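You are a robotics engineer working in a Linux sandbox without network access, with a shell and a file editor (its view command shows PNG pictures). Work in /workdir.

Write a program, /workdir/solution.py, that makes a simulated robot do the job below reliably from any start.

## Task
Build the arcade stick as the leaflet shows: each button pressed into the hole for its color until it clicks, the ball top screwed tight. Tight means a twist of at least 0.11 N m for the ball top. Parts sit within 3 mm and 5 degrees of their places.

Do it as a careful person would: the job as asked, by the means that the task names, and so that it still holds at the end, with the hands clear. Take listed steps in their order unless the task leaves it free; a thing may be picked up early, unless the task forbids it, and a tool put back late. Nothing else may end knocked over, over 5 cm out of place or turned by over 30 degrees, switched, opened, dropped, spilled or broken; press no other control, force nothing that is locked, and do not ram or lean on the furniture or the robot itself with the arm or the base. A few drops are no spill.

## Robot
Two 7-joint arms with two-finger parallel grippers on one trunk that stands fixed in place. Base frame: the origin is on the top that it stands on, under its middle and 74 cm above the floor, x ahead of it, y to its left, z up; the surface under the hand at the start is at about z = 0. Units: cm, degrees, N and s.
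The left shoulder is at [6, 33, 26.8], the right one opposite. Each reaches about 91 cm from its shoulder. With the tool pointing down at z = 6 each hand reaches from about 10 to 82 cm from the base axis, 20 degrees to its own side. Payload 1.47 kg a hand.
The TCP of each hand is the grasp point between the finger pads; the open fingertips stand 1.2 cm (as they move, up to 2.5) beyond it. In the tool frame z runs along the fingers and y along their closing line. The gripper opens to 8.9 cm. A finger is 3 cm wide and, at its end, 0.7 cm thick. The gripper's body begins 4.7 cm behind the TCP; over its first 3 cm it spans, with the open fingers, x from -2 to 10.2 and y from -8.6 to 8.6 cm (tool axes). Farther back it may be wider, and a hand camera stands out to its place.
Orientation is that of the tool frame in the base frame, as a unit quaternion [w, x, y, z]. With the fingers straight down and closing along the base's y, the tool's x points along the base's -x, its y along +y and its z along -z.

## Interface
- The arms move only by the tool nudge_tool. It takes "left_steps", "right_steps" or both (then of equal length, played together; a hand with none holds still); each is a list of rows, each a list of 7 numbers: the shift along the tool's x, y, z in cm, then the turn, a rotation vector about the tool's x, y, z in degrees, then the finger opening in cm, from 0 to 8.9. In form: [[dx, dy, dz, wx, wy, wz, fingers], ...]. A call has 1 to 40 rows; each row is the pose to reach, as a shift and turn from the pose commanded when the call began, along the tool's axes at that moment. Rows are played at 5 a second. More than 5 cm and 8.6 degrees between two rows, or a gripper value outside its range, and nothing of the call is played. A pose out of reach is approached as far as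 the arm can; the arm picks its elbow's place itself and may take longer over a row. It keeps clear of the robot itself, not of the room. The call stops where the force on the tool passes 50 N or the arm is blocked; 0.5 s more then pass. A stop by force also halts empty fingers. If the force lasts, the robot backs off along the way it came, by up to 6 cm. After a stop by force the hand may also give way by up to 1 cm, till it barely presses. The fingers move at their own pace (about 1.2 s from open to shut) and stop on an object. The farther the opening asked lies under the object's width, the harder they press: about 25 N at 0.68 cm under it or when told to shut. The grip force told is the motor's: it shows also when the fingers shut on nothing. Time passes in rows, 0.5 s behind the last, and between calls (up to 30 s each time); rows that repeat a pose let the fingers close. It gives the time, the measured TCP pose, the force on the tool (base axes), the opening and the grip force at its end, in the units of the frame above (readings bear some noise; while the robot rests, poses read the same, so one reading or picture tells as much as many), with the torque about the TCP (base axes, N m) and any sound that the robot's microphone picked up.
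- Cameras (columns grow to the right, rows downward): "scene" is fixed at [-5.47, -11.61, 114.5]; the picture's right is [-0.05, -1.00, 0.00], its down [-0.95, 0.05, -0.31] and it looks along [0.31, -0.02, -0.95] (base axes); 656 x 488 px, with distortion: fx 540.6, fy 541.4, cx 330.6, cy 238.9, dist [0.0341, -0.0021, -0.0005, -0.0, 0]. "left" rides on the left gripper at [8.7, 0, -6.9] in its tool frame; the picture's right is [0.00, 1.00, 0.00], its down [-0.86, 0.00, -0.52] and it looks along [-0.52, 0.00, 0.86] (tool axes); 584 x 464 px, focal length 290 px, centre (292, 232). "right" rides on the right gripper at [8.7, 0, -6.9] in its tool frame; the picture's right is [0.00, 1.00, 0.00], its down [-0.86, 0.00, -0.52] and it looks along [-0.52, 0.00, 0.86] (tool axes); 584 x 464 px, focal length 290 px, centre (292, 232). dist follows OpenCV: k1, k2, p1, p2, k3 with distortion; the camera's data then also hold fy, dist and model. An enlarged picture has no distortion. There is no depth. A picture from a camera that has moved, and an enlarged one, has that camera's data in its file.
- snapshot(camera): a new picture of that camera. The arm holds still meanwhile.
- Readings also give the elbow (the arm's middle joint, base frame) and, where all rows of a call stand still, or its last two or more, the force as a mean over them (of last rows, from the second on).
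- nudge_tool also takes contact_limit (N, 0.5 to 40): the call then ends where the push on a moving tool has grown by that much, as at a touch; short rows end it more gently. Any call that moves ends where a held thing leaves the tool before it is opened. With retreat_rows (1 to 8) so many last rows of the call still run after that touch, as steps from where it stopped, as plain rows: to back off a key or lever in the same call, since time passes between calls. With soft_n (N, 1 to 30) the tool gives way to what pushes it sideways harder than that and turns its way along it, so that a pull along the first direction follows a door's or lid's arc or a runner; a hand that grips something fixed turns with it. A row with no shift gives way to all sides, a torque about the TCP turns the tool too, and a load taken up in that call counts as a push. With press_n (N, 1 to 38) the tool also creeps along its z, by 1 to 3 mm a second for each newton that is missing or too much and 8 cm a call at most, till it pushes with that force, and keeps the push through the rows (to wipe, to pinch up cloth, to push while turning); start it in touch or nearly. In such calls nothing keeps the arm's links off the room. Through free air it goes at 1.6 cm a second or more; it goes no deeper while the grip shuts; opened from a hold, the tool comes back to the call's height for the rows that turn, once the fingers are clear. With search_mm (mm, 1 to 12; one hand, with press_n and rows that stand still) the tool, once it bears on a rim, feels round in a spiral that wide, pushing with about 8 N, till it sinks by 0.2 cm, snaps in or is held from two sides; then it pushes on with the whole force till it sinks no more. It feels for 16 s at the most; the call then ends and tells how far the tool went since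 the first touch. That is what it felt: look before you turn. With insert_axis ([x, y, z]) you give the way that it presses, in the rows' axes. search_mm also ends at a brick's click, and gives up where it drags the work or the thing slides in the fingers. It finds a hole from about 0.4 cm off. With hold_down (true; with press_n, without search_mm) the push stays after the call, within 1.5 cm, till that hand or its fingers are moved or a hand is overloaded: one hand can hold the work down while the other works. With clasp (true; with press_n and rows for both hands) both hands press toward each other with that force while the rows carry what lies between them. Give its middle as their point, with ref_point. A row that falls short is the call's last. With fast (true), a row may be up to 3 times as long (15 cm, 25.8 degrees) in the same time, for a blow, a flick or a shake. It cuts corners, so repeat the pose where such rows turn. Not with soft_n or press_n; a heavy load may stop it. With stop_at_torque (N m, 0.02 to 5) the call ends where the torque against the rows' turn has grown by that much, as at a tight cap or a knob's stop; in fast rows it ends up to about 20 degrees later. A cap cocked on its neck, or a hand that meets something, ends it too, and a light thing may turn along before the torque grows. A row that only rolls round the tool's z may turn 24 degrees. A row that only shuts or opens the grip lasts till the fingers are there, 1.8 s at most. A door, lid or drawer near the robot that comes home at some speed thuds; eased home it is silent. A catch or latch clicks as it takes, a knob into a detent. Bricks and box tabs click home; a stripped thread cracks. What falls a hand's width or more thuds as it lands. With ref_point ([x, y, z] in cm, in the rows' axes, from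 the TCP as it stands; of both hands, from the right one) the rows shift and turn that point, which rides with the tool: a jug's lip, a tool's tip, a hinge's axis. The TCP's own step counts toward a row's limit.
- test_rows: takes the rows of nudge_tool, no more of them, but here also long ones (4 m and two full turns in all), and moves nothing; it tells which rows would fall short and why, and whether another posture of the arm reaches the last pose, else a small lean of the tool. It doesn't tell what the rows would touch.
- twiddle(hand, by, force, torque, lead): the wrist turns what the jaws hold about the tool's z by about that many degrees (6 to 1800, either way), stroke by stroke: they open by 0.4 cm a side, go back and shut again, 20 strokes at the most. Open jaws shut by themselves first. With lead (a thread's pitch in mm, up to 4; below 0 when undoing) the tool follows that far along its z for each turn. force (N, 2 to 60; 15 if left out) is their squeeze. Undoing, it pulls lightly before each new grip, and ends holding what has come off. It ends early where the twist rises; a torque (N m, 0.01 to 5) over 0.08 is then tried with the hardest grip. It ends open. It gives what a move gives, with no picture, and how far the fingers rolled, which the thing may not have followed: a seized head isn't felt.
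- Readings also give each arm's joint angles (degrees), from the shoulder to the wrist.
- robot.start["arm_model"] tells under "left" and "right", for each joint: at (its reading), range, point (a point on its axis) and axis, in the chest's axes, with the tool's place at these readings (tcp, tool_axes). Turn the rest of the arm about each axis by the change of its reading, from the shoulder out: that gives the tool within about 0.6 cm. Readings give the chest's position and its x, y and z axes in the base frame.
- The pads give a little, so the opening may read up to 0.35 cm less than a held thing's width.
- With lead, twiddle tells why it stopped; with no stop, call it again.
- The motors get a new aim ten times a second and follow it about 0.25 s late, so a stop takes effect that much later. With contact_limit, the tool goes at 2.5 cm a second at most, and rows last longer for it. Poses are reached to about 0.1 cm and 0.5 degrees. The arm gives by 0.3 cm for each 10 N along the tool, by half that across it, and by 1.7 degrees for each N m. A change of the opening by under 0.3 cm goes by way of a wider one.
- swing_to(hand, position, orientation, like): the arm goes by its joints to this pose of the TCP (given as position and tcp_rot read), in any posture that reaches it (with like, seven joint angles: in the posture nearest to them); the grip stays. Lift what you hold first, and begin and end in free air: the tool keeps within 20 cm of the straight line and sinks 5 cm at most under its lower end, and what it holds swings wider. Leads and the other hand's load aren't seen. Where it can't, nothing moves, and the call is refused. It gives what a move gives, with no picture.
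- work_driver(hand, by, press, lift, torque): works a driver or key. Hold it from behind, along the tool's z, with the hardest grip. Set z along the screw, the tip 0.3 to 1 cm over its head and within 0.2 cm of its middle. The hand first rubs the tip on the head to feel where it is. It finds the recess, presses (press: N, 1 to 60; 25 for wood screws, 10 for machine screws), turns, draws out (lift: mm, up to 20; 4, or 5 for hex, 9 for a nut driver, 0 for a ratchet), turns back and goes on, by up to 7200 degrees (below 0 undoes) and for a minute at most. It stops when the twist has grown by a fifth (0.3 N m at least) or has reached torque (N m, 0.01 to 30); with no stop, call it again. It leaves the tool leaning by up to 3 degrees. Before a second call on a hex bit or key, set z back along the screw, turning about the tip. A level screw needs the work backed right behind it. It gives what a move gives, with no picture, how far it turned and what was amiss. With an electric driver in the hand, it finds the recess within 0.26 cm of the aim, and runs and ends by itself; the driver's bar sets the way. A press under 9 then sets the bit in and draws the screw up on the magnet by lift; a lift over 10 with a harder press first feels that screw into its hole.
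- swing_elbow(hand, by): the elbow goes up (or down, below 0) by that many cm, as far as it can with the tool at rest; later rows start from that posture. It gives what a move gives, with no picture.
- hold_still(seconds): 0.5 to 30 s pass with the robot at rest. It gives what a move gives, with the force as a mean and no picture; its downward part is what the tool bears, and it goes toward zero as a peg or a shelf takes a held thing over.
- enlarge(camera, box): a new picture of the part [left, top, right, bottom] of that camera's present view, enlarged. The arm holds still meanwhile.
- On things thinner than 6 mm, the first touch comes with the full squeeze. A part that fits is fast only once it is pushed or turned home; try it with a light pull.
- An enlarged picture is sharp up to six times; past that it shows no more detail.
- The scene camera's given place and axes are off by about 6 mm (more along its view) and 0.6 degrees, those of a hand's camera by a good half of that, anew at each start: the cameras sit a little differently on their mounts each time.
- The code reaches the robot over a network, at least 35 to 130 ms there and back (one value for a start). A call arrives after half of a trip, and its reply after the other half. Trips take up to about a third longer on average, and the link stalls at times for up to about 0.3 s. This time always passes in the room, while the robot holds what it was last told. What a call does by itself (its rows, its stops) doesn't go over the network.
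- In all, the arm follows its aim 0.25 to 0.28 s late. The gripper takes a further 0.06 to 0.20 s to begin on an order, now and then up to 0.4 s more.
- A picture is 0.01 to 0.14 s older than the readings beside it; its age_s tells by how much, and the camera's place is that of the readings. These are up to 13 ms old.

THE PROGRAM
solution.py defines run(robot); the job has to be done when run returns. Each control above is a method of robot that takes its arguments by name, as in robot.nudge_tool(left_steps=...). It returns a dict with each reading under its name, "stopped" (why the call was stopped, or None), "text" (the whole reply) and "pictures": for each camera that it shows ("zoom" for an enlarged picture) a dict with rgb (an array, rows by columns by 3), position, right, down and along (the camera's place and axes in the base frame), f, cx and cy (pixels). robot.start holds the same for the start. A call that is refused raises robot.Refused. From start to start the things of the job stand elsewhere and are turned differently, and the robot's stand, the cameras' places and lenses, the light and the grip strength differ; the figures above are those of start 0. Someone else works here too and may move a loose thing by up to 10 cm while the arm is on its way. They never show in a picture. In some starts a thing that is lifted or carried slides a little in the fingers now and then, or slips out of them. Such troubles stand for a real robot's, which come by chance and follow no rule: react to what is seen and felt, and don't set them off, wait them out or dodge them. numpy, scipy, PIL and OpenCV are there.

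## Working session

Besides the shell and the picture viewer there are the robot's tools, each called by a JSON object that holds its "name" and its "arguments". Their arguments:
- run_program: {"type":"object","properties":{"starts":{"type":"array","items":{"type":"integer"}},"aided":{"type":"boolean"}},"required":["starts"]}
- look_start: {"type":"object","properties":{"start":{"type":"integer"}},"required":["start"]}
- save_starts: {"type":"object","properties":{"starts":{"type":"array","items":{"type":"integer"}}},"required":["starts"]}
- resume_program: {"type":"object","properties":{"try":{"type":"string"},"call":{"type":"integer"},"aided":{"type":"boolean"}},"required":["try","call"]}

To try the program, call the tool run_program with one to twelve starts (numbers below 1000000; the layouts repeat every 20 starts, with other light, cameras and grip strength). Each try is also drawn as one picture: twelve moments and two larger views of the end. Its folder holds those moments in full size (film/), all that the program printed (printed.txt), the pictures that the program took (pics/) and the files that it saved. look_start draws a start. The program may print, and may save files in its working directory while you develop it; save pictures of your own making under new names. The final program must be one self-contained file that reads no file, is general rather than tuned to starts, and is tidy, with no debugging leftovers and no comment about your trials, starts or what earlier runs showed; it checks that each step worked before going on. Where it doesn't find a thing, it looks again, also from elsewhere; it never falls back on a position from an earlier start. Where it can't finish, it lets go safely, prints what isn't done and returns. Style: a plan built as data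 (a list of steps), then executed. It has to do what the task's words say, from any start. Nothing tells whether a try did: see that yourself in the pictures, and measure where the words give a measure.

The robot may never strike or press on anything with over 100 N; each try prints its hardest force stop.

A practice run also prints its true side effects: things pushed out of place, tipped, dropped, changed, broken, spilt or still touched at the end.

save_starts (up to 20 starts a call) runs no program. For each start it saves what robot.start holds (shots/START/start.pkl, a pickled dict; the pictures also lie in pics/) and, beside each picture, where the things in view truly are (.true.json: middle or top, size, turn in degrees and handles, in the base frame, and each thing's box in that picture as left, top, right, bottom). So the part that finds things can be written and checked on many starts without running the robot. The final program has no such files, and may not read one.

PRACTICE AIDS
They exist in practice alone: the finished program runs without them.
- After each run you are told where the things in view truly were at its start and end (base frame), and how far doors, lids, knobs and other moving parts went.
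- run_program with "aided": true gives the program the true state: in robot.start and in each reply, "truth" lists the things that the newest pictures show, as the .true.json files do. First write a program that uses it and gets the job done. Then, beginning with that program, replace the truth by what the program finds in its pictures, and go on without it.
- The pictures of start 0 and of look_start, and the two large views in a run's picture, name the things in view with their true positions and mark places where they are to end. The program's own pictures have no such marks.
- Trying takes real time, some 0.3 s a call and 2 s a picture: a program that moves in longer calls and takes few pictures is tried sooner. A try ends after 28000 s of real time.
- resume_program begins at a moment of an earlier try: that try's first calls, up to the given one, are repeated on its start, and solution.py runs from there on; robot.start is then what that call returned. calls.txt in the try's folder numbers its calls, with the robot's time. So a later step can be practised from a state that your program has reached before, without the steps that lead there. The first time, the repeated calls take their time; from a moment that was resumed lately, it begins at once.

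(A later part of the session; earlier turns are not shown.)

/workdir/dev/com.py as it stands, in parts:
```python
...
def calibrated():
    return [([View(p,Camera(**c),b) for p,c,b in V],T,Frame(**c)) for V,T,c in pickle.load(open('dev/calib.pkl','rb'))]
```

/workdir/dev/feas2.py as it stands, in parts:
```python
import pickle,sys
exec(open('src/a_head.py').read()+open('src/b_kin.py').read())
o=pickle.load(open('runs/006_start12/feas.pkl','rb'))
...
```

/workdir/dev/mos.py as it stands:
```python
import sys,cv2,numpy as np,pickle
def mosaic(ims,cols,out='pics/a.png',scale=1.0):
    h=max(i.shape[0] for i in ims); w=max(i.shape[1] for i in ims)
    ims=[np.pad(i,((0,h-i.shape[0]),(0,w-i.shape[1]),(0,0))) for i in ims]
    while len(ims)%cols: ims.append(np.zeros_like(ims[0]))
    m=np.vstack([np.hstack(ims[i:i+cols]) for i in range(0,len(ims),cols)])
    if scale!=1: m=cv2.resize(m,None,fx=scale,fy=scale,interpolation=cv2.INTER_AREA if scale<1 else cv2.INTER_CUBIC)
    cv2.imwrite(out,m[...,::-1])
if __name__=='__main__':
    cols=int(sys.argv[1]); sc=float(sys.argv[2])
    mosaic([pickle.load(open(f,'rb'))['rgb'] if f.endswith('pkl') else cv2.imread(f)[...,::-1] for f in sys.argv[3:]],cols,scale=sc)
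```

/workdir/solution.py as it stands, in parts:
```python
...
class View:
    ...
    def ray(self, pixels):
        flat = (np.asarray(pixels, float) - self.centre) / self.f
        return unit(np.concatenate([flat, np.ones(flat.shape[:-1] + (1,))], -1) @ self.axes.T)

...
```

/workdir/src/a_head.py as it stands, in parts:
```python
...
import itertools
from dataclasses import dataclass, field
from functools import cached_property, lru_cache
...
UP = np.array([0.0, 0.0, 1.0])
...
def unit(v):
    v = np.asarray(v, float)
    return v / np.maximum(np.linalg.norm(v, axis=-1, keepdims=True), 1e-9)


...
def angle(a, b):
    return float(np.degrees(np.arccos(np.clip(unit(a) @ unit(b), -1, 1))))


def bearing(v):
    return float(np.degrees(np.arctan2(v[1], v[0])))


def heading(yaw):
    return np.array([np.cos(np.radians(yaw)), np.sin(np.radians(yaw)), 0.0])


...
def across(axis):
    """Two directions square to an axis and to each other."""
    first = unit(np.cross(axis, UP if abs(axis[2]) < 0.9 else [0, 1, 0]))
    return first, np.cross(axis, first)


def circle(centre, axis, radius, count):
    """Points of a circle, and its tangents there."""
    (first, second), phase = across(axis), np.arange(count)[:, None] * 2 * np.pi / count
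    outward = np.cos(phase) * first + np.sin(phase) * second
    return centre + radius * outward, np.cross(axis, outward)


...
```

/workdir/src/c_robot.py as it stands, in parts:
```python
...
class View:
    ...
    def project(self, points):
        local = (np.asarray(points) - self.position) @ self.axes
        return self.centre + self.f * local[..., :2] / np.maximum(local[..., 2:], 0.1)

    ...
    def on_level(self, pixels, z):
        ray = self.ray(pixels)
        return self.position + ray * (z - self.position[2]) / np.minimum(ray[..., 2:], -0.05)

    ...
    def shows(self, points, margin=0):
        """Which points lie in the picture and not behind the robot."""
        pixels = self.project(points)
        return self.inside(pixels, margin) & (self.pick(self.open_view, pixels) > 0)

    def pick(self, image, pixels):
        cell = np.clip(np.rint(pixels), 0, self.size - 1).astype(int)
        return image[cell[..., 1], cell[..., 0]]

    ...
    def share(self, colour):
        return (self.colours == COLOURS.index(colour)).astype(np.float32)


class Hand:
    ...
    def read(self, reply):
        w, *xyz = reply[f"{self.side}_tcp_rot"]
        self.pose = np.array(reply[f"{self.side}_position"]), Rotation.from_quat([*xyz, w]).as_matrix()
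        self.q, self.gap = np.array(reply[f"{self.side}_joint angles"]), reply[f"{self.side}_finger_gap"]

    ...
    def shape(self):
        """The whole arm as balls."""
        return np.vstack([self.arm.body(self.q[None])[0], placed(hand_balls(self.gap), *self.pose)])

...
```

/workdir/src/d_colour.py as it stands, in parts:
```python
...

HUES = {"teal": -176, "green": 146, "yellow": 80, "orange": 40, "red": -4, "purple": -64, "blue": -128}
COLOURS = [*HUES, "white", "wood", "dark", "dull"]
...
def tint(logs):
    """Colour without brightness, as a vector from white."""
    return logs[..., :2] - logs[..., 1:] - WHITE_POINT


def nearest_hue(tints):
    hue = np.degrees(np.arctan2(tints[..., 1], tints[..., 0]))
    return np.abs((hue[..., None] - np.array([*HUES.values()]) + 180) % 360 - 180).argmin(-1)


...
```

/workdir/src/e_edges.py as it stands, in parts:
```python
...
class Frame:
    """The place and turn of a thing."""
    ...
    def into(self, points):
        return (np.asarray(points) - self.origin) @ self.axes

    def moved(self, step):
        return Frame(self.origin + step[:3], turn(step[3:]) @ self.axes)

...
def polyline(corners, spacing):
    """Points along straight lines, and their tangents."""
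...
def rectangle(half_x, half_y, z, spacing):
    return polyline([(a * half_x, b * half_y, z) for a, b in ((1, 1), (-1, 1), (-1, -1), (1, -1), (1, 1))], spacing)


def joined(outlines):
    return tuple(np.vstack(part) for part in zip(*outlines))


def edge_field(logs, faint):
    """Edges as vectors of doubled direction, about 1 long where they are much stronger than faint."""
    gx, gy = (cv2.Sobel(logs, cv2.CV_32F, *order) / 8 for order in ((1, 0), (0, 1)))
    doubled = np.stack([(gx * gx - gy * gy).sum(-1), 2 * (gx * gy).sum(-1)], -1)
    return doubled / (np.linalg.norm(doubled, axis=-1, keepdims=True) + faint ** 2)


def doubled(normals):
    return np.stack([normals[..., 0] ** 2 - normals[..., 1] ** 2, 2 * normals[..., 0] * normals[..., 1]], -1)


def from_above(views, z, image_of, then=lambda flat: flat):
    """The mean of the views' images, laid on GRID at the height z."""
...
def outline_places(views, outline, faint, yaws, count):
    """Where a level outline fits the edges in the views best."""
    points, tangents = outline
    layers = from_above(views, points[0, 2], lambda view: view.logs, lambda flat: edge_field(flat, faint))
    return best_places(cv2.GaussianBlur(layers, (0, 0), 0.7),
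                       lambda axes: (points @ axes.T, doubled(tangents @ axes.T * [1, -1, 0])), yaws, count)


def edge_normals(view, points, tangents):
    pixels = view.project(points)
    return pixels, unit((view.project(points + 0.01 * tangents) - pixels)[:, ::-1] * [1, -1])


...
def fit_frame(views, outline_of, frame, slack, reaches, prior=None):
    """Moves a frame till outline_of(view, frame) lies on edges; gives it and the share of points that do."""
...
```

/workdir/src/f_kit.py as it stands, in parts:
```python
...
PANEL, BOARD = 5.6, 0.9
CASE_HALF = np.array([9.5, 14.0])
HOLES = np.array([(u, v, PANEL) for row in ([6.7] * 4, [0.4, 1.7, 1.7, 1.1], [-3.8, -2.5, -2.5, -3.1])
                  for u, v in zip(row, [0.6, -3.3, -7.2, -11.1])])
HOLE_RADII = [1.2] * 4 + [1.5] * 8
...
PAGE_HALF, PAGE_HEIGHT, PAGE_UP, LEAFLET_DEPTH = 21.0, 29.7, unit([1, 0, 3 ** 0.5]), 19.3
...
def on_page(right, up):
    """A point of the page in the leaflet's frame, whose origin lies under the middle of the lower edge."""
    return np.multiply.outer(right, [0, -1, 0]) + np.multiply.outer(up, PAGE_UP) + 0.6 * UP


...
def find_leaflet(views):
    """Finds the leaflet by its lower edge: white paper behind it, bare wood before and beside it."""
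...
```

View /workdir/pics/a.png

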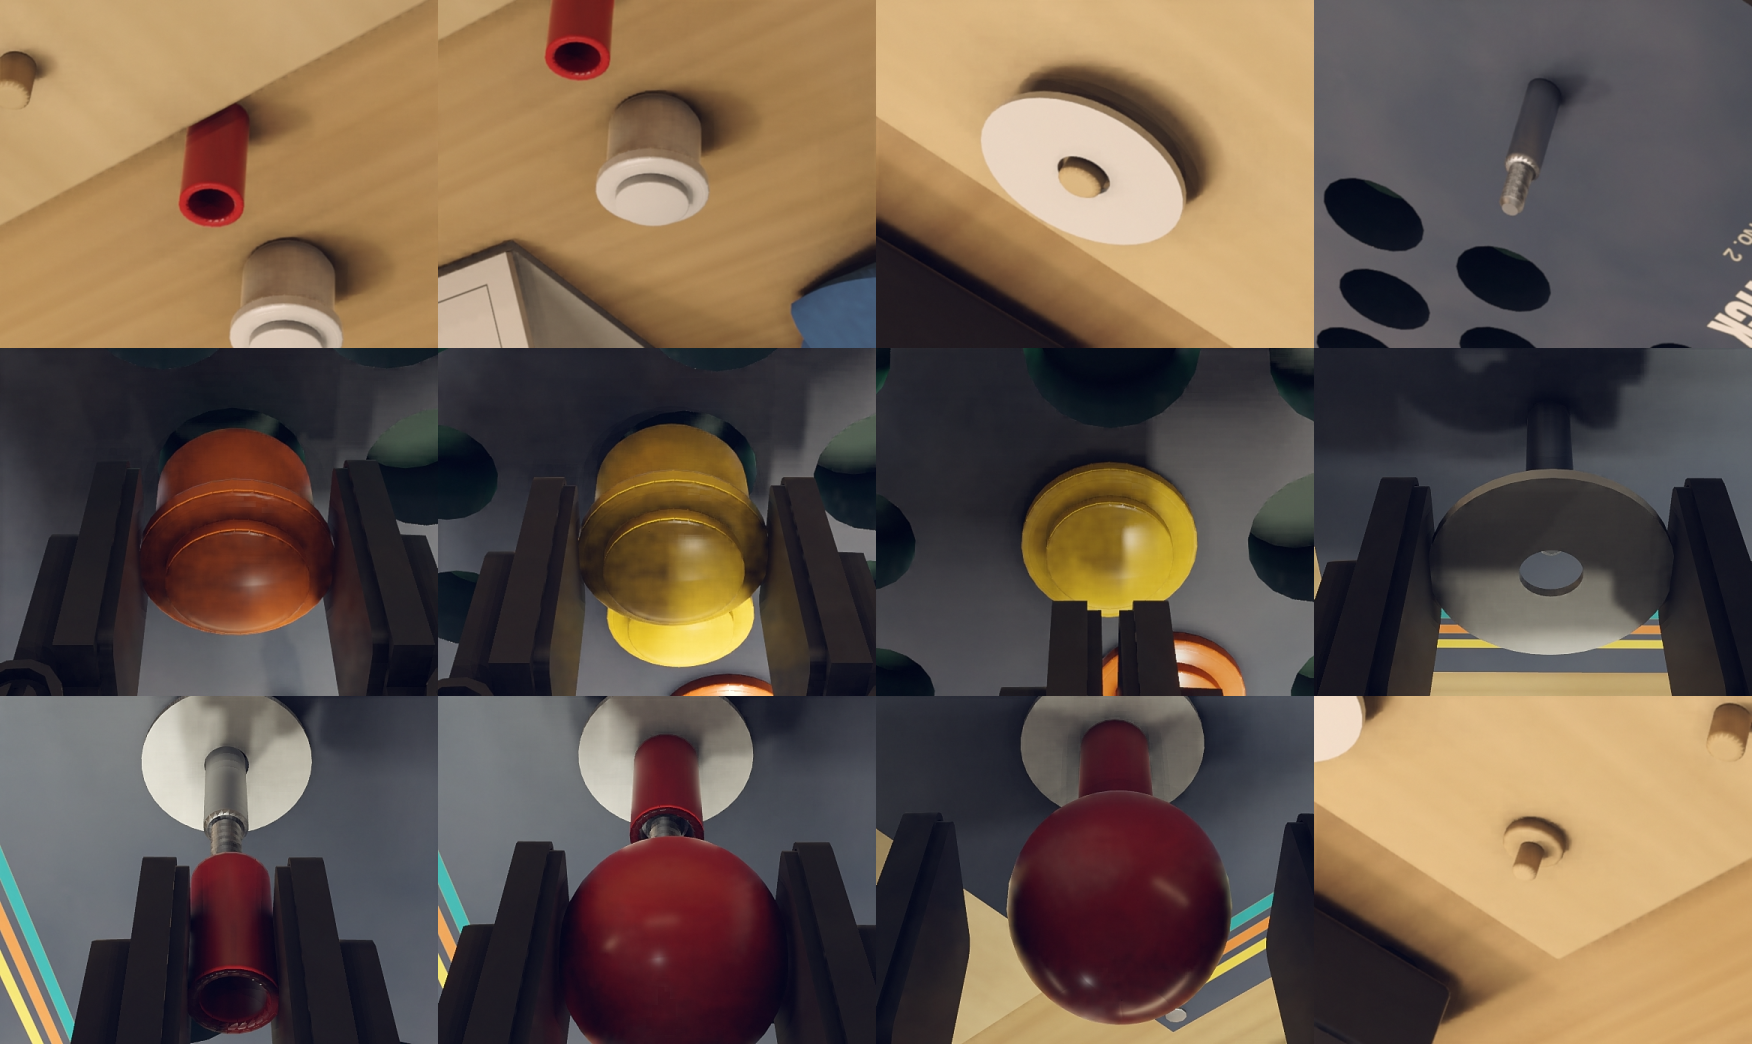

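```bash
cd /workdir; cat > src/g_parts.py <<'E'


# ---------------------------------------------------------------- the loose parts

@dataclass(frozen=True)
class Kind:
    """A round part. Heights count from its middle, along its axis."""
    name: str
    drums: tuple            # (from, to, radius) of the cylinders that make it up; none for a ball
    rims: tuple             # (height, radius) of the circles that show as edges
    foot: float             # from the middle down to the face that it stands on
    width: float            # where it is gripped
    grip: float             # the height at which the pads bear
    bites: tuple            # how far the fingertips may reach past that, the best first
    reversible: bool = False

    def contains(self, points):
        z, r = points[..., 2], np.hypot(points[..., 0], points[..., 1])
        if not self.drums:
            return (np.hypot(z, r) < self.width / 2 - 0.01) & (z > 0.01 - self.foot)
        return np.any([(z > low + 0.01) & (z < high - 0.01) & (r < radius - 0.01)
                       for low, high, radius in self.drums], 0)

    def contour(self, eye):
        """Where the part's round sides turn away from an eye in its own frame."""
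        if not self.drums:
            radius, far = self.width / 2, np.linalg.norm(eye)
            points, tangents = circle(eye * (radius / far) ** 2, eye / far, radius * np.sqrt(1 - (radius / far) ** 2), 72)
            return [(points[points[:, 2] > -self.foot], tangents[points[:, 2] > -self.foot])]
        lines = []
        for (low, high, radius), side in itertools.product(self.drums, (-1, 1)):
            if np.hypot(*eye[:2]) > radius and high - low > 0.25:
                foot = radius * heading(bearing(eye) + side * np.degrees(np.arccos(radius / np.hypot(*eye[:2]))))
                lines.append(polyline([foot + low * UP, foot + high * UP], 0.2))
        return lines

    def outline(self, view, frame):
        """The edges of the part that a view can see."""
        eye = frame.into(view.position)
        points, tangents = joined([rim_points(self)] + self.contour(eye))
        rays = points[:, None] + unit(eye - points)[:, None] * np.geomspace(0.04, 3.5, 16)[:, None]
        seen = ~self.contains(rays).any(1)
        return frame.out(points[seen]), tangents[seen] @ frame.axes.T


@lru_cache
def rim_points(kind):
    return joined([circle(height * UP, UP, radius, int(20 + 18 * radius)) for height, radius in kind.rims])


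def button(name, body, flange, plunger):
    return Kind(name, ((-1.4, 0.6, body), (0.6, 0.92, flange), (0.92, 1.3, plunger)),
                ((-1.4, body), (0.6, flange), (0.92, flange), (1.3, plunger)), 1.4, 2 * flange, 0.76, (0.9, 0.6))


BIG, SMALL = button("big button", 1.46, 1.69, 1.24), button("small button", 1.16, 1.39, 0.94)
WASHER = Kind("dust washer", ((-0.1, 0.1, 1.9),), ((-0.1, 1.9), (0.1, 1.9), (-0.1, 0.5), (0.1, 0.5)),
              0.1, 3.8, 0.0, (0.6, 0.3), True)
COVER = Kind("shaft cover", ((-1.3, 1.3, 0.675),), ((-1.3, 0.675), (1.3, 0.675), (-1.3, 0.5), (1.3, 0.5)),
             1.3, 1.35, 0.4, (0.8, 0.5, 0.35), True)
BALL = Kind("ball top", (), ((-1.55, 0.81), (-1.55, 0.32)), 1.55, 3.5, 0.0, (0.9, 0.55))
KINDS = {"teal": [BIG], "orange": [BIG], "yellow": [BIG], "purple": [BIG], "green": [SMALL],
         "red": [SMALL, COVER, BALL], "white": [SMALL, WASHER]}


def upright_to(axis):
    return np.column_stack([*across(axis), axis])


def all_directions(count):
    z = np.linspace(1, -1, count)
    return np.array([np.sqrt(1 - h * h) * heading(137.508 * k) + h * UP for k, h in enumerate(z)])


def rough_frames(view, kind, middle, axes, roam, count):
    """The frames, from these axes and within roam (cm) of the middle, whose outlines meet most edges."""
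    shrink = min(18 / view.scale(middle), 1.0)
    small = cv2.resize(view.logs, None, fx=shrink, fy=shrink, interpolation=cv2.INTER_AREA)
    edges = cv2.GaussianBlur(edge_field(small, 0.05), (0, 0), 1.0)
    pad = int(roam * view.scale(middle) * shrink) + 1
    edges = np.pad(edges, ((pad, pad), (pad, pad), (0, 0)))
    windows = np.lib.stride_tricks.sliding_window_view(edges, (2 * pad + 1, 2 * pad + 1), (0, 1))
    found = []
    for axis in axes:
        frame = Frame(middle, upright_to(axis))
        pixels, normals = edge_normals(view, *kind.outline(view, frame))
        cells = np.clip(np.rint((pixels + 0.5) * shrink - 0.5), 0, np.array(small.shape[1::-1]) - 1).astype(int)
        score = np.tensordot(doubled(normals).astype(np.float32), windows[cells[:, 1], cells[:, 0]], 2)
        row, column = np.unravel_index(score.argmax(), score.shape)
        shift = view.axes[:, :2] @ [column - pad, row - pad] / (shrink * view.scale(middle))
        found.append((score.max() / (len(pixels) + 20), frame.moved(np.r_[shift, 0, 0, 0])))
    frames = []
    for _, frame in sorted(found, key=lambda item: -item[0]):
        if len(frames) < count and all(angle(frame.axes[:, 2], other.axes[:, 2]) > 20 for other in frames):
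            frames.append(frame)
    return frames


def fit_part(views, kind, frame, slack=(1.5, 1.5, 1.5, 25, 25, 25), reaches=(0.25, 0.18, 0.12, 0.08, 0.08)):
    scale = min(view.scale(frame.origin) for view in views)
    return fit_frame(views, kind.outline, frame, slack, [max(reach * scale, 2.5) for reach in reaches])


def recognise(view, kinds, middle, roam=1.0):
    """The kind and frame of the part near this point, and the share of its outline that is seen."""
    fits = [(kind, *fit_part([view], kind, frame)) for kind in kinds
            for frame in rough_frames(view, kind, middle, all_directions(400), roam, 4)]
    return max(fits, key=lambda fit: fit[2])


@dataclass(eq=False)
class Part:
    """A loose part, or a spot of colour that may be one."""
    colour: str
    frame: Frame
    width: float
    kind: Kind = None
    trust: float = 1.0

    def drums(self):
        kind = self.kind
        if kind is None:
            return [(self.frame.origin, UP, self.width / 2 + 0.2, 2.0)]
        return [(self.frame.out(UP * (low + high) / 2), self.frame.axes[:, 2], radius, (high - low) / 2)
                for low, high, radius in kind.drums or [(-kind.foot, kind.width / 2, kind.width / 2)]]
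E
cat > src/h_room.py <<'E'


# ---------------------------------------------------------------- what stands on the table

PEGS = np.array([(0, -6.5, 1.6), (6.5, -6.5, 1.6), (6.5, 0, 1.6)])


def solid(frame, faces):
    """A convex body from faces (normal, point) of a frame."""
    normals, points = (np.array(part, float) for part in zip(*faces))
    normals = unit(normals) @ frame.axes.T
    return normals, (normals * frame.out(points)).sum(1)


def slab(frame, half, top):
    return solid(frame, [(UP, top * UP)] + [(s * e, s * e * np.r_[half, 0]) for s in (-1, 1) for e in np.eye(3)[:2]])


class Room:
    """The things on the table, as far as they are known."""

    def __init__(self, bases):
        self.bases, self.case, self.leaflet = bases, None, None
        self.boards, self.parts, self.fitted = [], [], {}
        self.bare = np.zeros(GRID.shape[:2])

    def solids(self):
        if self.case is None:
            return [slab(Frame(np.array([60.0, 0, 0]), np.eye(3)), (35, 80), 28)]
        ridge, rear = on_page(0, PAGE_HEIGHT), np.array([LEAFLET_DEPTH, 0, 0])
        easel = [((-PAGE_UP[2], 0, PAGE_UP[0]), ridge), ((ridge[2], 0, rear[0] - ridge[0]), ridge), (UP, ridge),
                 ((-1, 0, 0), (0, 0, 0)), ((0, 1, 0), (0, PAGE_HALF, 0)), ((0, -1, 0), (0, -PAGE_HALF, 0))]
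        return [slab(self.case, CASE_HALF, PANEL), solid(self.leaflet, easel),
                *(slab(board, (10, 10), BOARD) for board in self.boards)]

    def drums(self, but=None):
        """Cylinders as (middle, axis, radius, half height)."""
        drums = [(np.r_[base[:2], 0], UP, 6.4, 1.5) for base in self.bases]
        if self.case is not None:
            drums.append((self.case.out(SHAFT), UP, 0.45, SHAFT_TOP - PANEL))
            drums += [(peg, UP, 0.6, 0.7) for board in self.boards if self.case.into(board.origin)[1] > 0
                      for peg in board.out(PEGS)]
        fitted = [replace(part, frame=Frame(self.case.out(part.frame.origin), np.eye(3))) for part in self.fitted.values()]
        return drums + [drum for part in self.parts + fitted if part is not but for drum in part.drums()]

    def distance(self, points, but=None):
        """From each point to the nearest hard thing."""
        flat = points.reshape(-1, 3)
        least = np.min([flat[:, 2]] + [(flat @ normals.T - offsets).max(1) for normals, offsets in self.solids()], 0)
        low = np.flatnonzero(flat[:, 2] < 18)
        for middle, axis, radius, half in self.drums(but):
            offset = flat[low] - middle
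            along = offset @ axis
            aside = np.sqrt(np.maximum(np.einsum("ij,ij->i", offset, offset) - along ** 2, 0)) - radius
            along = np.abs(along) - half
            gap = np.hypot(np.maximum(aside, 0), np.maximum(along, 0)) + np.minimum(np.maximum(aside, along), 0)
            least[low] = np.minimum(least[low], gap)
        return least.reshape(points.shape[:-1])

    def clearance(self, balls, but=None):
        return (self.distance(balls[..., :3], but) - balls[..., 3]).min(-1)

    def bare_around(self, points):
        """How far the bare wood reaches round each point."""
        cells = np.clip(np.rint((points[..., :2] - GRID[0, 0]) / CELL), 0, np.array(self.bare.shape) - 1).astype(int)
        return self.bare[cells[..., 0], cells[..., 1]]

    def floor(self, point):
        levels = [(self.case, CASE_HALF, PANEL)] + [(board, 10, BOARD) for board in self.boards]
        return max([0.0] + [top for frame, half, top in levels if (np.abs(frame.into(point)[:2]) < half).all()])

    def hides(self, eye, points):
        """Which points lie behind the case or the leaflet."""
        steps = np.linspace(0.01, 1, 60)[:, None] ** 2
        ways = points[..., None, :] + steps * (np.asarray(eye) - points)[..., None, :]
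        return np.any([((ways @ normals.T - offsets).max(-1) < 0).any(-1) for normals, offsets in self.solids()[:2]], 0)

    def furnish(self, views):
        """Finds the boards and the bare wood."""
        places = outline_places(views, BOARD_OUTLINE, 0.02, bearing(self.case.axes[:, 0]) + np.arange(-45, 45), 12)
        wood = from_above(views, 0, lambda view: view.share("wood"))[..., 0] > 0.3
        wood |= ndimage.binary_closing(wood, iterations=int(2 / CELL))
        self.bare, self.boards = ndimage.distance_transform_edt(wood) * CELL, []
        for frame, score in places:
            spots = frame.out(rectangle(8, 8, 0, 2)[0])
            taken = any(np.linalg.norm(frame.origin - board.origin) < 19 for board in self.boards)
            if score > 0.3 and len(self.boards) < 2 and not taken and (self.bare_around(spots) > 0).mean() > 0.7 \
                    and (np.abs(self.case.into(spots)[:, :2]) > CASE_HALF).any(1).all():
                self.boards.append(frame)

    def spots(self, view):
        """The patches of colour in a view that may be loose parts."""
        found = []
        for colour in KINDS:
            mask = cv2.morphologyEx(view.share(colour).astype(np.uint8) * view.open_view, cv2.MORPH_CLOSE, np.ones((3, 3)))
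            for contour in cv2.findContours(mask, cv2.RETR_LIST, cv2.CHAIN_APPROX_NONE)[0]:
                if len(contour) >= 10 and cv2.contourArea(contour, True) < 0:
                    found.append(self.spot(view, colour, contour))
        return [part for part in found if part]

    def spot(self, view, colour, contour):
        pixel = np.array(cv2.minAreaRect(contour)[0])
        middle = next(point for level in (PANEL, BOARD, 0.0) for point in [view.on_level(pixel, level + 1.4)]
                      if self.floor(point) >= level)
        rim = view.ray(cv2.convexHull(contour)[:, 0]) * np.linalg.norm(middle - view.position)
        rim = (rim @ np.column_stack(across(view.ray(pixel)))).astype(np.float32)
        short, long = np.sort(cv2.minAreaRect(rim)[1]) + 1 / view.scale(middle)
        filled = cv2.contourArea(contour) / max(cv2.contourArea(cv2.convexHull(contour)), 1)
        if not (0.9 < short and 1.2 < long < min(5.0, 3 * short) and filled > (0.75 if colour == "white" else 0.4)):
            return None
        ring = view.project(circle(middle, view.ray(pixel), long / 2 + 0.7, 24)[0])
        on_wood = (view.pick(view.colours, ring) == COLOURS.index("wood")).mean() > 0.3
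        stands = Room.distance(replace_parts(self), middle[None])[0] > -0.2
        if (on_wood or middle[2] > PANEL) and stands and not self.hides(view.position, middle[None])[0]:
            return Part(colour, Frame(middle, np.eye(3)), float(np.sqrt(short * long)))
        return None
E
```

```text
(no output)
```

```bash
cd /workdir; python3 - <<'E'
s=open('src/a_head.py').read()
s=s.replace("import dataclass, field","import dataclass, field, replace")
open('src/a_head.py','w').write(s)
s=open('src/h_room.py').read()
s=s[:s.index("        stands = Room")]+'''        known = [(base, 8.0) for base in self.bases] + [(part.frame.origin, 1.8) for part in self.fitted_parts()]
        apart = all(np.linalg.norm((middle - point)[:2]) > radius for point, radius in known)
        if apart and (on_wood or middle[2] > PANEL) and not self.hides(view.position, middle):
            return Part(colour, Frame(middle, np.eye(3)), float(np.sqrt(short * long)), trust=0.0)
        return None

    def notice(self, views):
        """Adds the parts that these views show, and forgets those in whose place they show bare wood."""
        for spot in (spot for view in views for spot in self.spots(view)):
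            part = next((part for part in self.parts if part.colour == spot.colour
                         and np.linalg.norm(part.frame.origin - spot.frame.origin) < 2.2), spot)
            if part is spot:
                self.parts.append(part)
            part.trust += 1
            if part.kind is None:
                part.frame.origin = part.frame.origin + (spot.frame.origin - part.frame.origin) / max(part.trust, 1)
                part.width += (spot.width - part.width) / max(part.trust, 1)
        for view, part in itertools.product(views, self.parts):
            middle = part.frame.origin
            if view.shows(middle, 8) and not self.hides(view.position, middle):
                around = view.project(circle(middle, unit(view.position - middle), 0.5, 12)[0])
                if (view.pick(view.colours, around) == COLOURS.index("wood")).all():
                    part.trust -= 1.5
        self.parts = [part for part in self.parts if part.trust > 0]
        for part in self.parts:
            part.trust = min(part.trust, 3.0)
'''
s=s.replace('''        fitted = [replace(part, frame=Frame(self.case.out(part.frame.origin), np.eye(3))) for part in self.fitted.values()]
        return drums + [drum for part in self.parts + fitted if part is not but for drum in part.drums()]
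''','''        loose = [part for part in self.parts if part is not but and (part.kind or part.frame.origin[2] < PANEL)]
        return drums + [drum for part in loose + self.fitted_parts() for drum in part.drums()]
''')
s=s.replace('''    def drums(self, but=None):''','''    def fitted_parts(self):
        return [replace(part, frame=Frame(self.case.out(part.frame.origin), np.eye(3))) for part in self.fitted.values()]

    def drums(self, but=None):''')
open('src/h_room.py','w').write(s)
s=open('src/d_colour.py').read()
s=s.replace('"red": -4, "purple": -64,','"red": -2, "pink": -28, "purple": -60,')
open('src/d_colour.py','w').write(s)
s=open('src/f_kit.py').read()
s+='''

def read_leaflet(view, leaflet):
    """The colour for each hole, from the page's picture of the case from above; None if it is not legible."""
    pitch = 0.05
    right, up = np.meshgrid(np.arange(-PAGE_HALF, PAGE_HALF, pitch), np.arange(PAGE_HEIGHT, 0, -pitch))
    points = leaflet.out(on_page(right, up))
    page = cv2.remap(view.logs, view.project(points).astype(np.float32), None, cv2.INTER_LINEAR)
    seen = view.shows(points) & ((view.position - leaflet.origin) @ leaflet.axes @ np.cross(PAGE_UP, [0, 1, 0]) > 10)
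    if not seen.any():
        return None
    paper = np.percentile(page[seen], 80, axis=0)
    dark = seen & (page.mean(-1) < paper.mean() - 0.7)
    for contour in cv2.findContours(dark.astype(np.uint8), cv2.RETR_EXTERNAL, cv2.CHAIN_APPROX_NONE)[0]:
        left, top, wide, high = cv2.boundingRect(contour)
        if wide * pitch > 6 and cv2.contourArea(contour) > 0.85 * wide * high \\
                and abs(wide / high - CASE_HALF[1] / CASE_HALF[0]) < 0.15:
            cells = np.rint([top, left] + (1 - HOLES[:, :2] / CASE_HALF) / 2 * [high, wide]).astype(int)
            tints = np.array([tint(page[r - 2:r + 3, c - 2:c + 3]).mean((0, 1)) for r, c in cells])
            colours = [COLOURS[nearest_hue(t)] if np.linalg.norm(t - tint(paper)) > 0.25 else "white" for t in tints]
            if all(colour in KINDS and KINDS[colour][0] is hole_kind(k) for k, colour in enumerate(colours)):
                return colours
    return None
'''
open('src/f_kit.py','w').write(s)
s=open('src/g_parts.py').read()
s=s.replace('''def upright_to(''','''def hole_kind(hole):
    return SMALL if HOLE_RADII[hole] < BIG.drums[0][2] else BIG


def upright_to(''')
open('src/g_parts.py','w').write(s)
E
cat >> dev/com.py <<'E'
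def truth_parts(T):
    return [t for t in T if any(k in t['name'] for k in('button','ball','cover','washer')) and 'board' not in t['name']]
def tcolour(n): return 'white' if 'washer' in n else 'red' if ('ball' in n or 'cover' in n) else n.split()[1]
def tkind(n): return WASHER if 'washer' in n else BALL if 'ball' in n else COVER if 'cover' in n else BIG if 'big' in n else SMALL
def make_room(V,c):
    R=Room([np.array([6,33.,0]),np.array([6,-33.,0])]); R.case=c; R.leaflet,_=find_leaflet(V); R.furnish(V); R.notice(V); return R
E
cat > dev/t3.py <<'E'
exec(open('dev/com.py').read())
from collections import Counter
for V,T,c in calibrated():
    R=make_room(V,c); P=truth_parts(T); miss=[];err=[];used=set()
    for t in P:
        m=[p for p in R.parts if p.colour==tcolour(t['name']) and np.linalg.norm(p.frame.origin[:2]-t['centre'][:2])<2]
        if m: err.append(np.linalg.norm(m[0].frame.origin[:2]-t['centre'][:2])); used.add(m[0]); W=globals().setdefault('W',{}); W.setdefault(tkind(t['name']).name,[]).append(m[0].width)
        if not m or m[0].trust<3: miss.append((t['name'],t['centre'],m and m[0].trust))
    rd=Counter(str(r and ''.join(x[0] for x in r)) for r in (read_leaflet(v,R.leaflet) for v in V))
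    print(len(P),'miss',miss,'maxerr %.2f'%max(err),'extra',[(p.colour,*c.into(p.frame.origin).round().tolist(),round(p.width,1),p.trust) for p in R.parts if p not in used],[(*c.into(b.origin)[:2].round(1).tolist(),round(bearing(b.axes[:,0]))) for b in R.boards],dict(rd))
for k in W: print(k,np.percentile(W[k],[0,50,100]))
E
python3 dev/t3.py
```

```text
15 miss [] maxerr 0.34 extra [('white', -38.0, 51.0, 1.0, 1.4, 1.0), ('orange', -63.0, 8.0, 1.0, 1.6, 1.0), ('white', -29.0, -18.0, 1.0, 2.3, 1.0), ('white', -38.0, 5.0, 1.0, 1.6, 1.0), ('white', 7.0, 11.0, 7.0, 3.1, 1.0), ('yellow', 6.0, -29.0, 2.0, 1.4, 2.0), ('orange', -21.0, 29.0, 1.0, 2.1, 1.0), ('white', -38.0, -13.0, 1.0, 1.1, 1.0), ('white', -37.0, 9.0, 1.0, 1.4, 1.0)] [(-0.0, 27.8, 0), (-0.1, -28.0, 0)] {'wrgwtoypypto': 3, 'None': 5}
15 miss [] maxerr 0.43 extra [('red', -17.0, -8.0, 1.0, 1.5, 1.0), ('white', -29.0, -18.0, 1.0, 2.5, 2.0), ('orange', 12.0, 28.0, 1.0, 2.4, 1.0)] [(-0.1, 27.9, 0), (-0.0, -27.9, 0)] {'wrgwtoypypto': 4, 'None': 4}
15 miss [] maxerr 0.43 extra [('orange', 12.0, 29.0, 1.0, 3.8, 2.0), ('orange', -15.0, 29.0, 1.0, 3.2, 2.0), ('white', -6.0, 9.0, 7.0, 2.2, 1.0), ('white', -34.0, -34.0, 1.0, 2.9, 1.0), ('yellow', 0.0, -36.0, 2.0, 1.2, 1.0)] [(0.1, 27.8, 0), (-0.1, -28.0, 0)] {'wrgwtoypypto': 2, 'None': 6}
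15 miss [('big teal button', [59.3, -9.5, 1.4], 2.0)] maxerr 0.56 extra [('yellow', 6.0, -22.0, 2.0, 2.0, 1.0), ('red', 9.0, 14.0, 7.0, 1.3, 1.0), ('white', -34.0, 13.0, 1.0, 2.3, 1.0)] [(-0.0, -28.0, 0), (0.5, 29.9, 2)] {'None': 8}
15 miss [] maxerr 0.45 extra [('orange', 13.0, 1.0, 1.0, 2.1, 3.0), ('orange', -26.0, 12.0, 1.0, 3.1, 3.0)] [(-0.1, 27.9, 0), (-0.1, -27.9, 0)] {'wrgwtoypypto': 2, 'None': 6}
15 miss [] maxerr 0.49 extra [('orange', 11.0, 30.0, 1.0, 2.1, 1.0), ('orange', -20.0, -23.0, 1.0, 1.8, 2.0), ('red', 42.0, 26.0, 1.0, 1.5, 1.0), ('white', -34.0, -33.0, 1.0, 2.7, 1.0), ('orange', -20.0, 11.0, 1.0, 3.2, 2.0), ('yellow', -16.0, -5.0, 1.0, 1.7, 1.0), ('yellow', 4.0, -38.0, 2.0, 1.3, 1.0)] [(0.0, 27.9, 0), (-0.1, -27.9, 0)] {'wrgwtoypypto': 2, 'None': 6}
15 miss [('shaft cover', [21.5, 62.6, 1.3], 2.0)] maxerr 0.66 extra [('red', -22.0, -40.0, 1.0, 1.4, 3.0), ('red', 43.0, 33.0, 1.0, 1.7, 1.0), ('white', -29.0, 59.0, 1.0, 1.6, 1.0), ('white', -38.0, -37.0, 1.0, 1.2, 1.0), ('red', -22.0, -43.0, 1.0, 1.4, 1.0), ('white', 20.0, -70.0, 1.0, 1.9, 1.0), ('white', -34.0, -52.0, 1.0, 2.9, 1.0)] [(0.0, -28.0, 0), (0.1, 28.1, 0)] {'None': 6, 'wrgwtoypypto': 2}
15 miss [('big teal button', [34.4, -64.5, 1.4], 2.0)] maxerr 0.56 extra [('orange', 14.0, 18.0, 1.0, 2.0, 3.0), ('red', -19.0, -28.0, 1.0, 1.3, 1.0), ('white', -37.0, -15.0, 1.0, 1.3, 1.0), ('white', -33.0, -13.0, 1.0, 2.7, 1.0), ('white', -1.0, 8.0, 7.0, 1.1, 1.0), ('white', -38.0, 48.0, 1.0, 1.3, 1.0)] [(0.1, 28.0, 0), (0.1, -28.1, 0)] {'wrgwtoypypto': 2, 'None': 6}
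15 miss [('big orange button', [23.4, -65.9, 1.4], 2.0)] maxerr 0.40 extra [('white', 6.0, 12.0, 7.0, 3.2, 1.0), ('white', -34.0, -13.0, 1.0, 2.5, 2.0), ('orange', 15.0, 29.0, 1.0, 3.2, 1.0), ('white', -9.0, 60.0, 1.0, 1.5, 1.0), ('white', 7.0, 5.0, 7.0, 2.7, 1.0), ('red', -14.0, -20.0, 1.0, 1.4, 1.0)] [(-0.1, 28.0, 0), (-0.1, -28.1, 0)] {'wrgwtoypypto': 3, 'None': 5}
15 miss [] maxerr 0.53 extra [('purple', 7.0, -22.0, 2.0, 1.3, 1.0), ('white', 13.0, 60.0, 1.0, 1.4, 1.0), ('white', -37.0, -15.0, 1.0, 1.3, 1.0), ('white', -38.0, 7.0, 1.0, 2.6, 1.0), ('white', -37.0, 10.0, 1.0, 1.4, 1.0)] [(-0.1, 28.2, 0), (-0.1, -27.9, 0)] {'wrgwtoypypto': 2, 'None': 6}
15 miss [] maxerr 0.78 extra [('red', 42.0, 39.0, 1.0, 1.2, 1.0), ('white', 7.0, 10.0, 7.0, 2.9, 2.0), ('white', 7.0, 6.0, 7.0, 2.4, 2.0)] [(0.1, 28.1, 0), (0.1, -28.0, 0)] {'wrgwtoypypto': 4, 'None': 4}
15 miss [] maxerr 0.86 extra [] [(0.0, 28.0, 0), (0.1, -28.1, 0)] {'wrgwtoypypto': 5, 'None': 3}
dust washer [3.57 3.8  3.9 ]
shaft cover [1.58 1.68 2.  ]
ball top [2.84 3.44 3.53]
big button [2.58 3.26 3.73]
small button [2.28 2.7  2.9 ]
```

```bash
cd /workdir; python3 - <<'E'
s=open('src/h_room.py').read()
a=s.index("    def spots(self"); b=s.index("    def notice(")
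s=s[:a]+'''    def spots(self, view):
        """The patches of colour in a view that may be loose parts."""
        found = []
        for colour in KINDS:
            mask = cv2.morphologyEx(view.share(colour).astype(np.uint8) * view.open_view, cv2.MORPH_CLOSE, np.ones((3, 3)))
            contours = cv2.findContours(mask, cv2.RETR_LIST, cv2.CHAIN_APPROX_NONE)[0]
            found += [self.spot(view, colour, cv2.convexHull(contour)) for contour in contours
                      if cv2.contourArea(contour, True) < -6]
        return [part for part in found if part]

    def spot(self, view, colour, hull):
        pixel = np.array(cv2.minAreaRect(hull)[0])
        middle = next(point for level in (PANEL, BOARD, 0.0) for point in [view.on_level(pixel, level + 1.4)]
                      if self.floor(point) >= level)
        rim = view.ray(hull[:, 0]) * np.linalg.norm(middle - view.position) @ np.column_stack(across(view.ray(pixel)))
        short, long = np.sort(cv2.minAreaRect(rim.astype(np.float32))[1]) + 1 / view.scale(middle)
        known = [(base, 8.0) for base in self.bases] + [(part.frame.origin, 1.8) for part in self.fitted_parts()]
        if short < 0.9 or not 1.2 < long < min(5.2, 3 * short) or self.hides(view.position, middle) \\
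                or any(np.linalg.norm((middle - point)[:2]) < radius for point, radius in known):
            return None
        within = cv2.fillConvexPoly(np.zeros_like(view.colours), hull, 1)
        filled = (view.colours[within > 0] == COLOURS.index(colour)).mean()
        around = view.colours[cv2.dilate(within, None, iterations=int(0.5 * view.scale(middle))) > 0]
        leading = COLOURS[np.bincount(around, minlength=len(COLOURS))[:len(HUES) + (colour == "white")].argmax()]
        on_table = (self.bare_around(circle(middle, UP, 3.0, 12)[0]) > 0).mean() > 0.3
        if filled > (0.7 if colour == "white" else 0.4) and leading == colour and (on_table or middle[2] > PANEL):
            return Part(colour, Frame(middle, np.eye(3)), float(np.sqrt(short * long)), trust=0.0)
        return None

'''+s[b:]
open('src/h_room.py','w').write(s)
E
python3 dev/t3.py | cut -c1-420
python3 - <<'E'
exec(open('dev/com.py').read())
V,T,c=calibrated()[3]; l,_=find_leaflet(V)
src=open('src/f_kit.py').read(); src=src[src.index('def read_leaflet'):].replace("        if wide * pitch > 6 and","        if wide*pitch>6: print(wide,high,cv2.contourArea(contour)/wide/high)\n        if wide * pitch > 6 and").replace("            if all(colour in","            print(colours,tints)\n            if all(colour in")
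exec(src)
for v in V: read_leaflet(v,l); print('-')
E
```

```text
15 miss [] maxerr 0.34 extra [('orange', -63.0, 8.0, 1.0, 1.6, 1.0), ('red', -68.0, 27.0, 1.0, 2.1, 1.0), ('white', -29.0, -18.0, 1.0, 2.3, 1.0), ('white', -38.0, 5.0, 1.0, 1.6, 1.0), ('white', 7.0, 11.0, 7.0, 3.1, 1.0), ('purple', -77.0, -8.0, 1.0, 2.5, 1.0), ('purple', -79.0, 5.0, 1.0, 1.2, 1.0), ('white', -38.0, -13.0, 1.0, 1.1, 1.0), ('white', -37.0, 9.0, 1.0, 1.4, 1.0)] [(-0.0, 27.8, 0), (-0.1, -28.0, 0)] {'wrgw
15 miss [] maxerr 0.43 extra [('purple', -61.0, 74.0, 1.0, 3.2, 1.0), ('white', -29.0, -18.0, 1.0, 2.5, 2.0), ('purple', -66.0, 61.0, 1.0, 1.9, 1.0), ('white', -38.0, 0.0, 1.0, 1.4, 1.0)] [(-0.1, 27.9, 0), (-0.0, -27.9, 0)] {'wrgwtoypypto': 4, 'None': 4}
15 miss [] maxerr 0.43 extra [('white', -6.0, 9.0, 7.0, 2.2, 1.0), ('red', -69.0, 15.0, 1.0, 1.3, 1.0), ('white', -34.0, -34.0, 1.0, 2.9, 1.0), ('white', -0.0, 62.0, 1.0, 1.3, 1.0), ('purple', -70.0, 52.0, 1.0, 1.4, 1.0), ('white', -41.0, -45.0, 1.0, 2.2, 1.0)] [(0.1, 27.8, 0), (-0.1, -28.0, 0)] {'wrgwtoypypto': 2, 'None': 6}
15 miss [('big teal button', [59.3, -9.5, 1.4], 2.0)] maxerr 0.56 extra [('orange', 44.0, 25.0, 1.0, 3.4, 1.0), ('yellow', 6.0, -22.0, 2.0, 2.0, 1.0), ('purple', -82.0, 2.0, 1.0, 2.1, 1.0), ('red', 9.0, 14.0, 7.0, 1.3, 1.0), ('white', -37.0, 12.0, 1.0, 2.1, 1.0), ('white', -34.0, 13.0, 1.0, 2.3, 1.0), ('white', -37.0, 7.0, 1.0, 1.9, 1.0)] [(-0.0, -28.0, 0), (0.5, 29.9, 2)] {'None': 8}
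15 miss [] maxerr 0.45 extra [('red', 43.0, 16.0, 1.0, 2.1, 1.0), ('red', -75.0, 61.0, 1.0, 1.3, 1.0), ('white', -39.0, -12.0, 1.0, 1.1, 1.0), ('red', -58.0, 38.0, 1.0, 2.7, 1.0), ('red', -98.0, -24.0, 1.0, 2.5, 1.0)] [(-0.1, 27.9, 0), (-0.1, -27.9, 0)] {'wrgwtoypypto': 2, 'None': 6}
15 miss [] maxerr 0.49 extra [('red', 43.0, 16.0, 1.0, 2.0, 1.0), ('white', -8.0, 61.0, 1.0, 1.6, 1.0), ('white', -34.0, -33.0, 1.0, 2.7, 1.0), ('purple', -80.0, 60.0, 1.0, 2.3, 1.0), ('red', -69.0, 55.0, 1.0, 1.3, 1.0), ('white', 11.0, 70.0, 1.0, 1.5, 1.0), ('yellow', -16.0, -5.0, 1.0, 1.7, 1.0), ('purple', -81.0, -15.0, 1.0, 2.0, 1.0), ('white', -38.0, -28.0, 1.0, 1.8, 1.0)] [(0.0, 27.9, 0), (-0.1, -27.9, 0)] {'wrg
15 miss [('shaft cover', [21.5, 62.6, 1.3], 2.0)] maxerr 0.66 extra [('orange', 43.0, 38.0, 1.0, 2.3, 1.0), ('orange', -66.0, -6.0, 1.0, 1.4, 1.0), ('purple', -75.0, 28.0, 1.0, 2.9, 1.0), ('purple', -74.0, 46.0, 1.0, 2.3, 1.0), ('purple', -82.0, 5.0, 1.0, 2.1, 1.0), ('red', -22.0, -41.0, 1.0, 1.2, 1.0), ('white', -29.0, 59.0, 1.0, 1.6, 1.0), ('white', -38.0, -37.0, 1.0, 1.2, 1.0), ('orange', -64.0, -32.0, 1.0, 3.5, 1
15 miss [('big teal button', [34.4, -64.5, 1.4], 2.0)] maxerr 0.56 extra [('purple', -81.0, 44.0, 1.0, 1.2, 1.0), ('white', -37.0, 58.0, 1.0, 1.3, 1.0), ('white', -37.0, -15.0, 1.0, 1.3, 1.0), ('white', -33.0, -13.0, 1.0, 2.7, 1.0), ('white', -38.0, -8.0, 1.0, 1.5, 1.0), ('white', -1.0, 8.0, 7.0, 1.1, 1.0), ('white', -38.0, 48.0, 1.0, 1.3, 1.0)] [(0.1, 28.0, 0), (0.1, -28.1, 0)] {'wrgwtoypypto': 2, 'None': 6}
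15 miss [('big orange button', [23.4, -65.9, 1.4], 2.0)] maxerr 0.40 extra [('red', 43.0, 23.0, 1.0, 1.9, 1.0), ('white', 6.0, 12.0, 7.0, 3.2, 1.0), ('purple', -63.0, 77.0, 1.0, 2.6, 1.0), ('white', -34.0, -13.0, 1.0, 2.5, 2.0), ('white', -30.0, 92.0, 1.0, 1.1, 1.0), ('orange', -81.0, 46.0, 1.0, 1.6, 1.0), ('white', -9.0, 60.0, 1.0, 1.5, 1.0), ('white', -41.0, 8.0, 1.0, 1.4, 1.0), ('white', 7.0, 5.0, 7.0, 2.7, 1.0), 
15 miss [] maxerr 0.53 extra [('purple', 7.0, -22.0, 2.0, 1.3, 1.0), ('purple', -72.0, 11.0, 1.0, 1.5, 1.0), ('white', 13.0, 60.0, 1.0, 1.4, 1.0), ('red', -59.0, 42.0, 1.0, 1.5, 1.0), ('purple', -80.0, -15.0, 1.0, 1.2, 1.0), ('white', -37.0, -27.0, 1.0, 1.3, 1.0), ('white', -37.0, -15.0, 1.0, 1.3, 1.0), ('white', -38.0, 7.0, 1.0, 2.6, 1.0), ('white', -37.0, 10.0, 1.0, 1.4, 1.0), ('white', -2.0, -5.0, 7.0, 1.2, 1.0)] 
15 miss [] maxerr 0.78 extra [('white', 7.0, 10.0, 7.0, 2.9, 2.0), ('white', 7.0, 6.0, 7.0, 2.4, 2.0), ('purple', -82.0, 44.0, 1.0, 1.3, 1.0)] [(0.1, 28.1, 0), (0.1, -28.0, 0)] {'wrgwtoypypto': 4, 'None': 4}
15 miss [] maxerr 0.86 extra [('red', -113.0, 14.0, 1.0, 2.2, 1.0), ('red', -77.0, -15.0, 1.0, 3.3, 1.0), ('red', -92.0, -34.0, 1.0, 1.2, 1.0)] [(0.0, 28.0, 0), (0.1, -28.1, 0)] {'wrgwtoypypto': 5, 'None': 3}
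dust washer [3.57 3.8  3.9 ]
shaft cover [1.58 1.68 2.  ]
ball top [2.84 3.44 3.53]
big button [2.58 3.26 3.73]
small button [2.28 2.7  2.9 ]
121 35 0.33022432113341205
199 134 0.9657616440411011
['white', 'pink', 'green', 'white', 'teal', 'red', 'yellow', 'purple', 'yellow', 'purple', 'teal', 'red'] [[ 0.02 -0.01]
 [ 0.69 -0.21]
 [-0.4   0.15]
 [ 0.03 -0.  ]
 [-0.58 -0.06]
 [ 0.59  0.19]
 [ 0.18  0.55]
 [ 0.24 -0.56]
 [ 0.19  0.5 ]
 [ 0.25 -0.58]
 [-0.57 -0.07]
 [ 0.58  0.17]]
211 145 0.6786566432423599
134 86 0.44016834432488716
-
164 116 0.4961627417998318
168 115 0.703416149068323
-
198 113 0.954031465093412
211 113 0.7602021557689889
-
133 134 0.6920098754348558
211 146 0.6972180744010907
-
196 131 0.9731266552422496
['white', 'red', 'green', 'white', 'teal', 'orange', 'yellow', 'purple', 'yellow', 'purple', 'teal', 'red'] [[ 0.02  0.01]
 [ 0.68 -0.16]
 [-0.4   0.18]
 [ 0.03  0.01]
 [-0.54 -0.03]
 [ 0.58  0.21]
 [ 0.18  0.56]
 [ 0.25 -0.54]
 [ 0.18  0.54]
 [ 0.25 -0.54]
 [-0.53 -0.04]
 [ 0.58  0.2 ]]
206 141 0.672588308200785
-
-
195 109 0.9539402493530934
-
-
```

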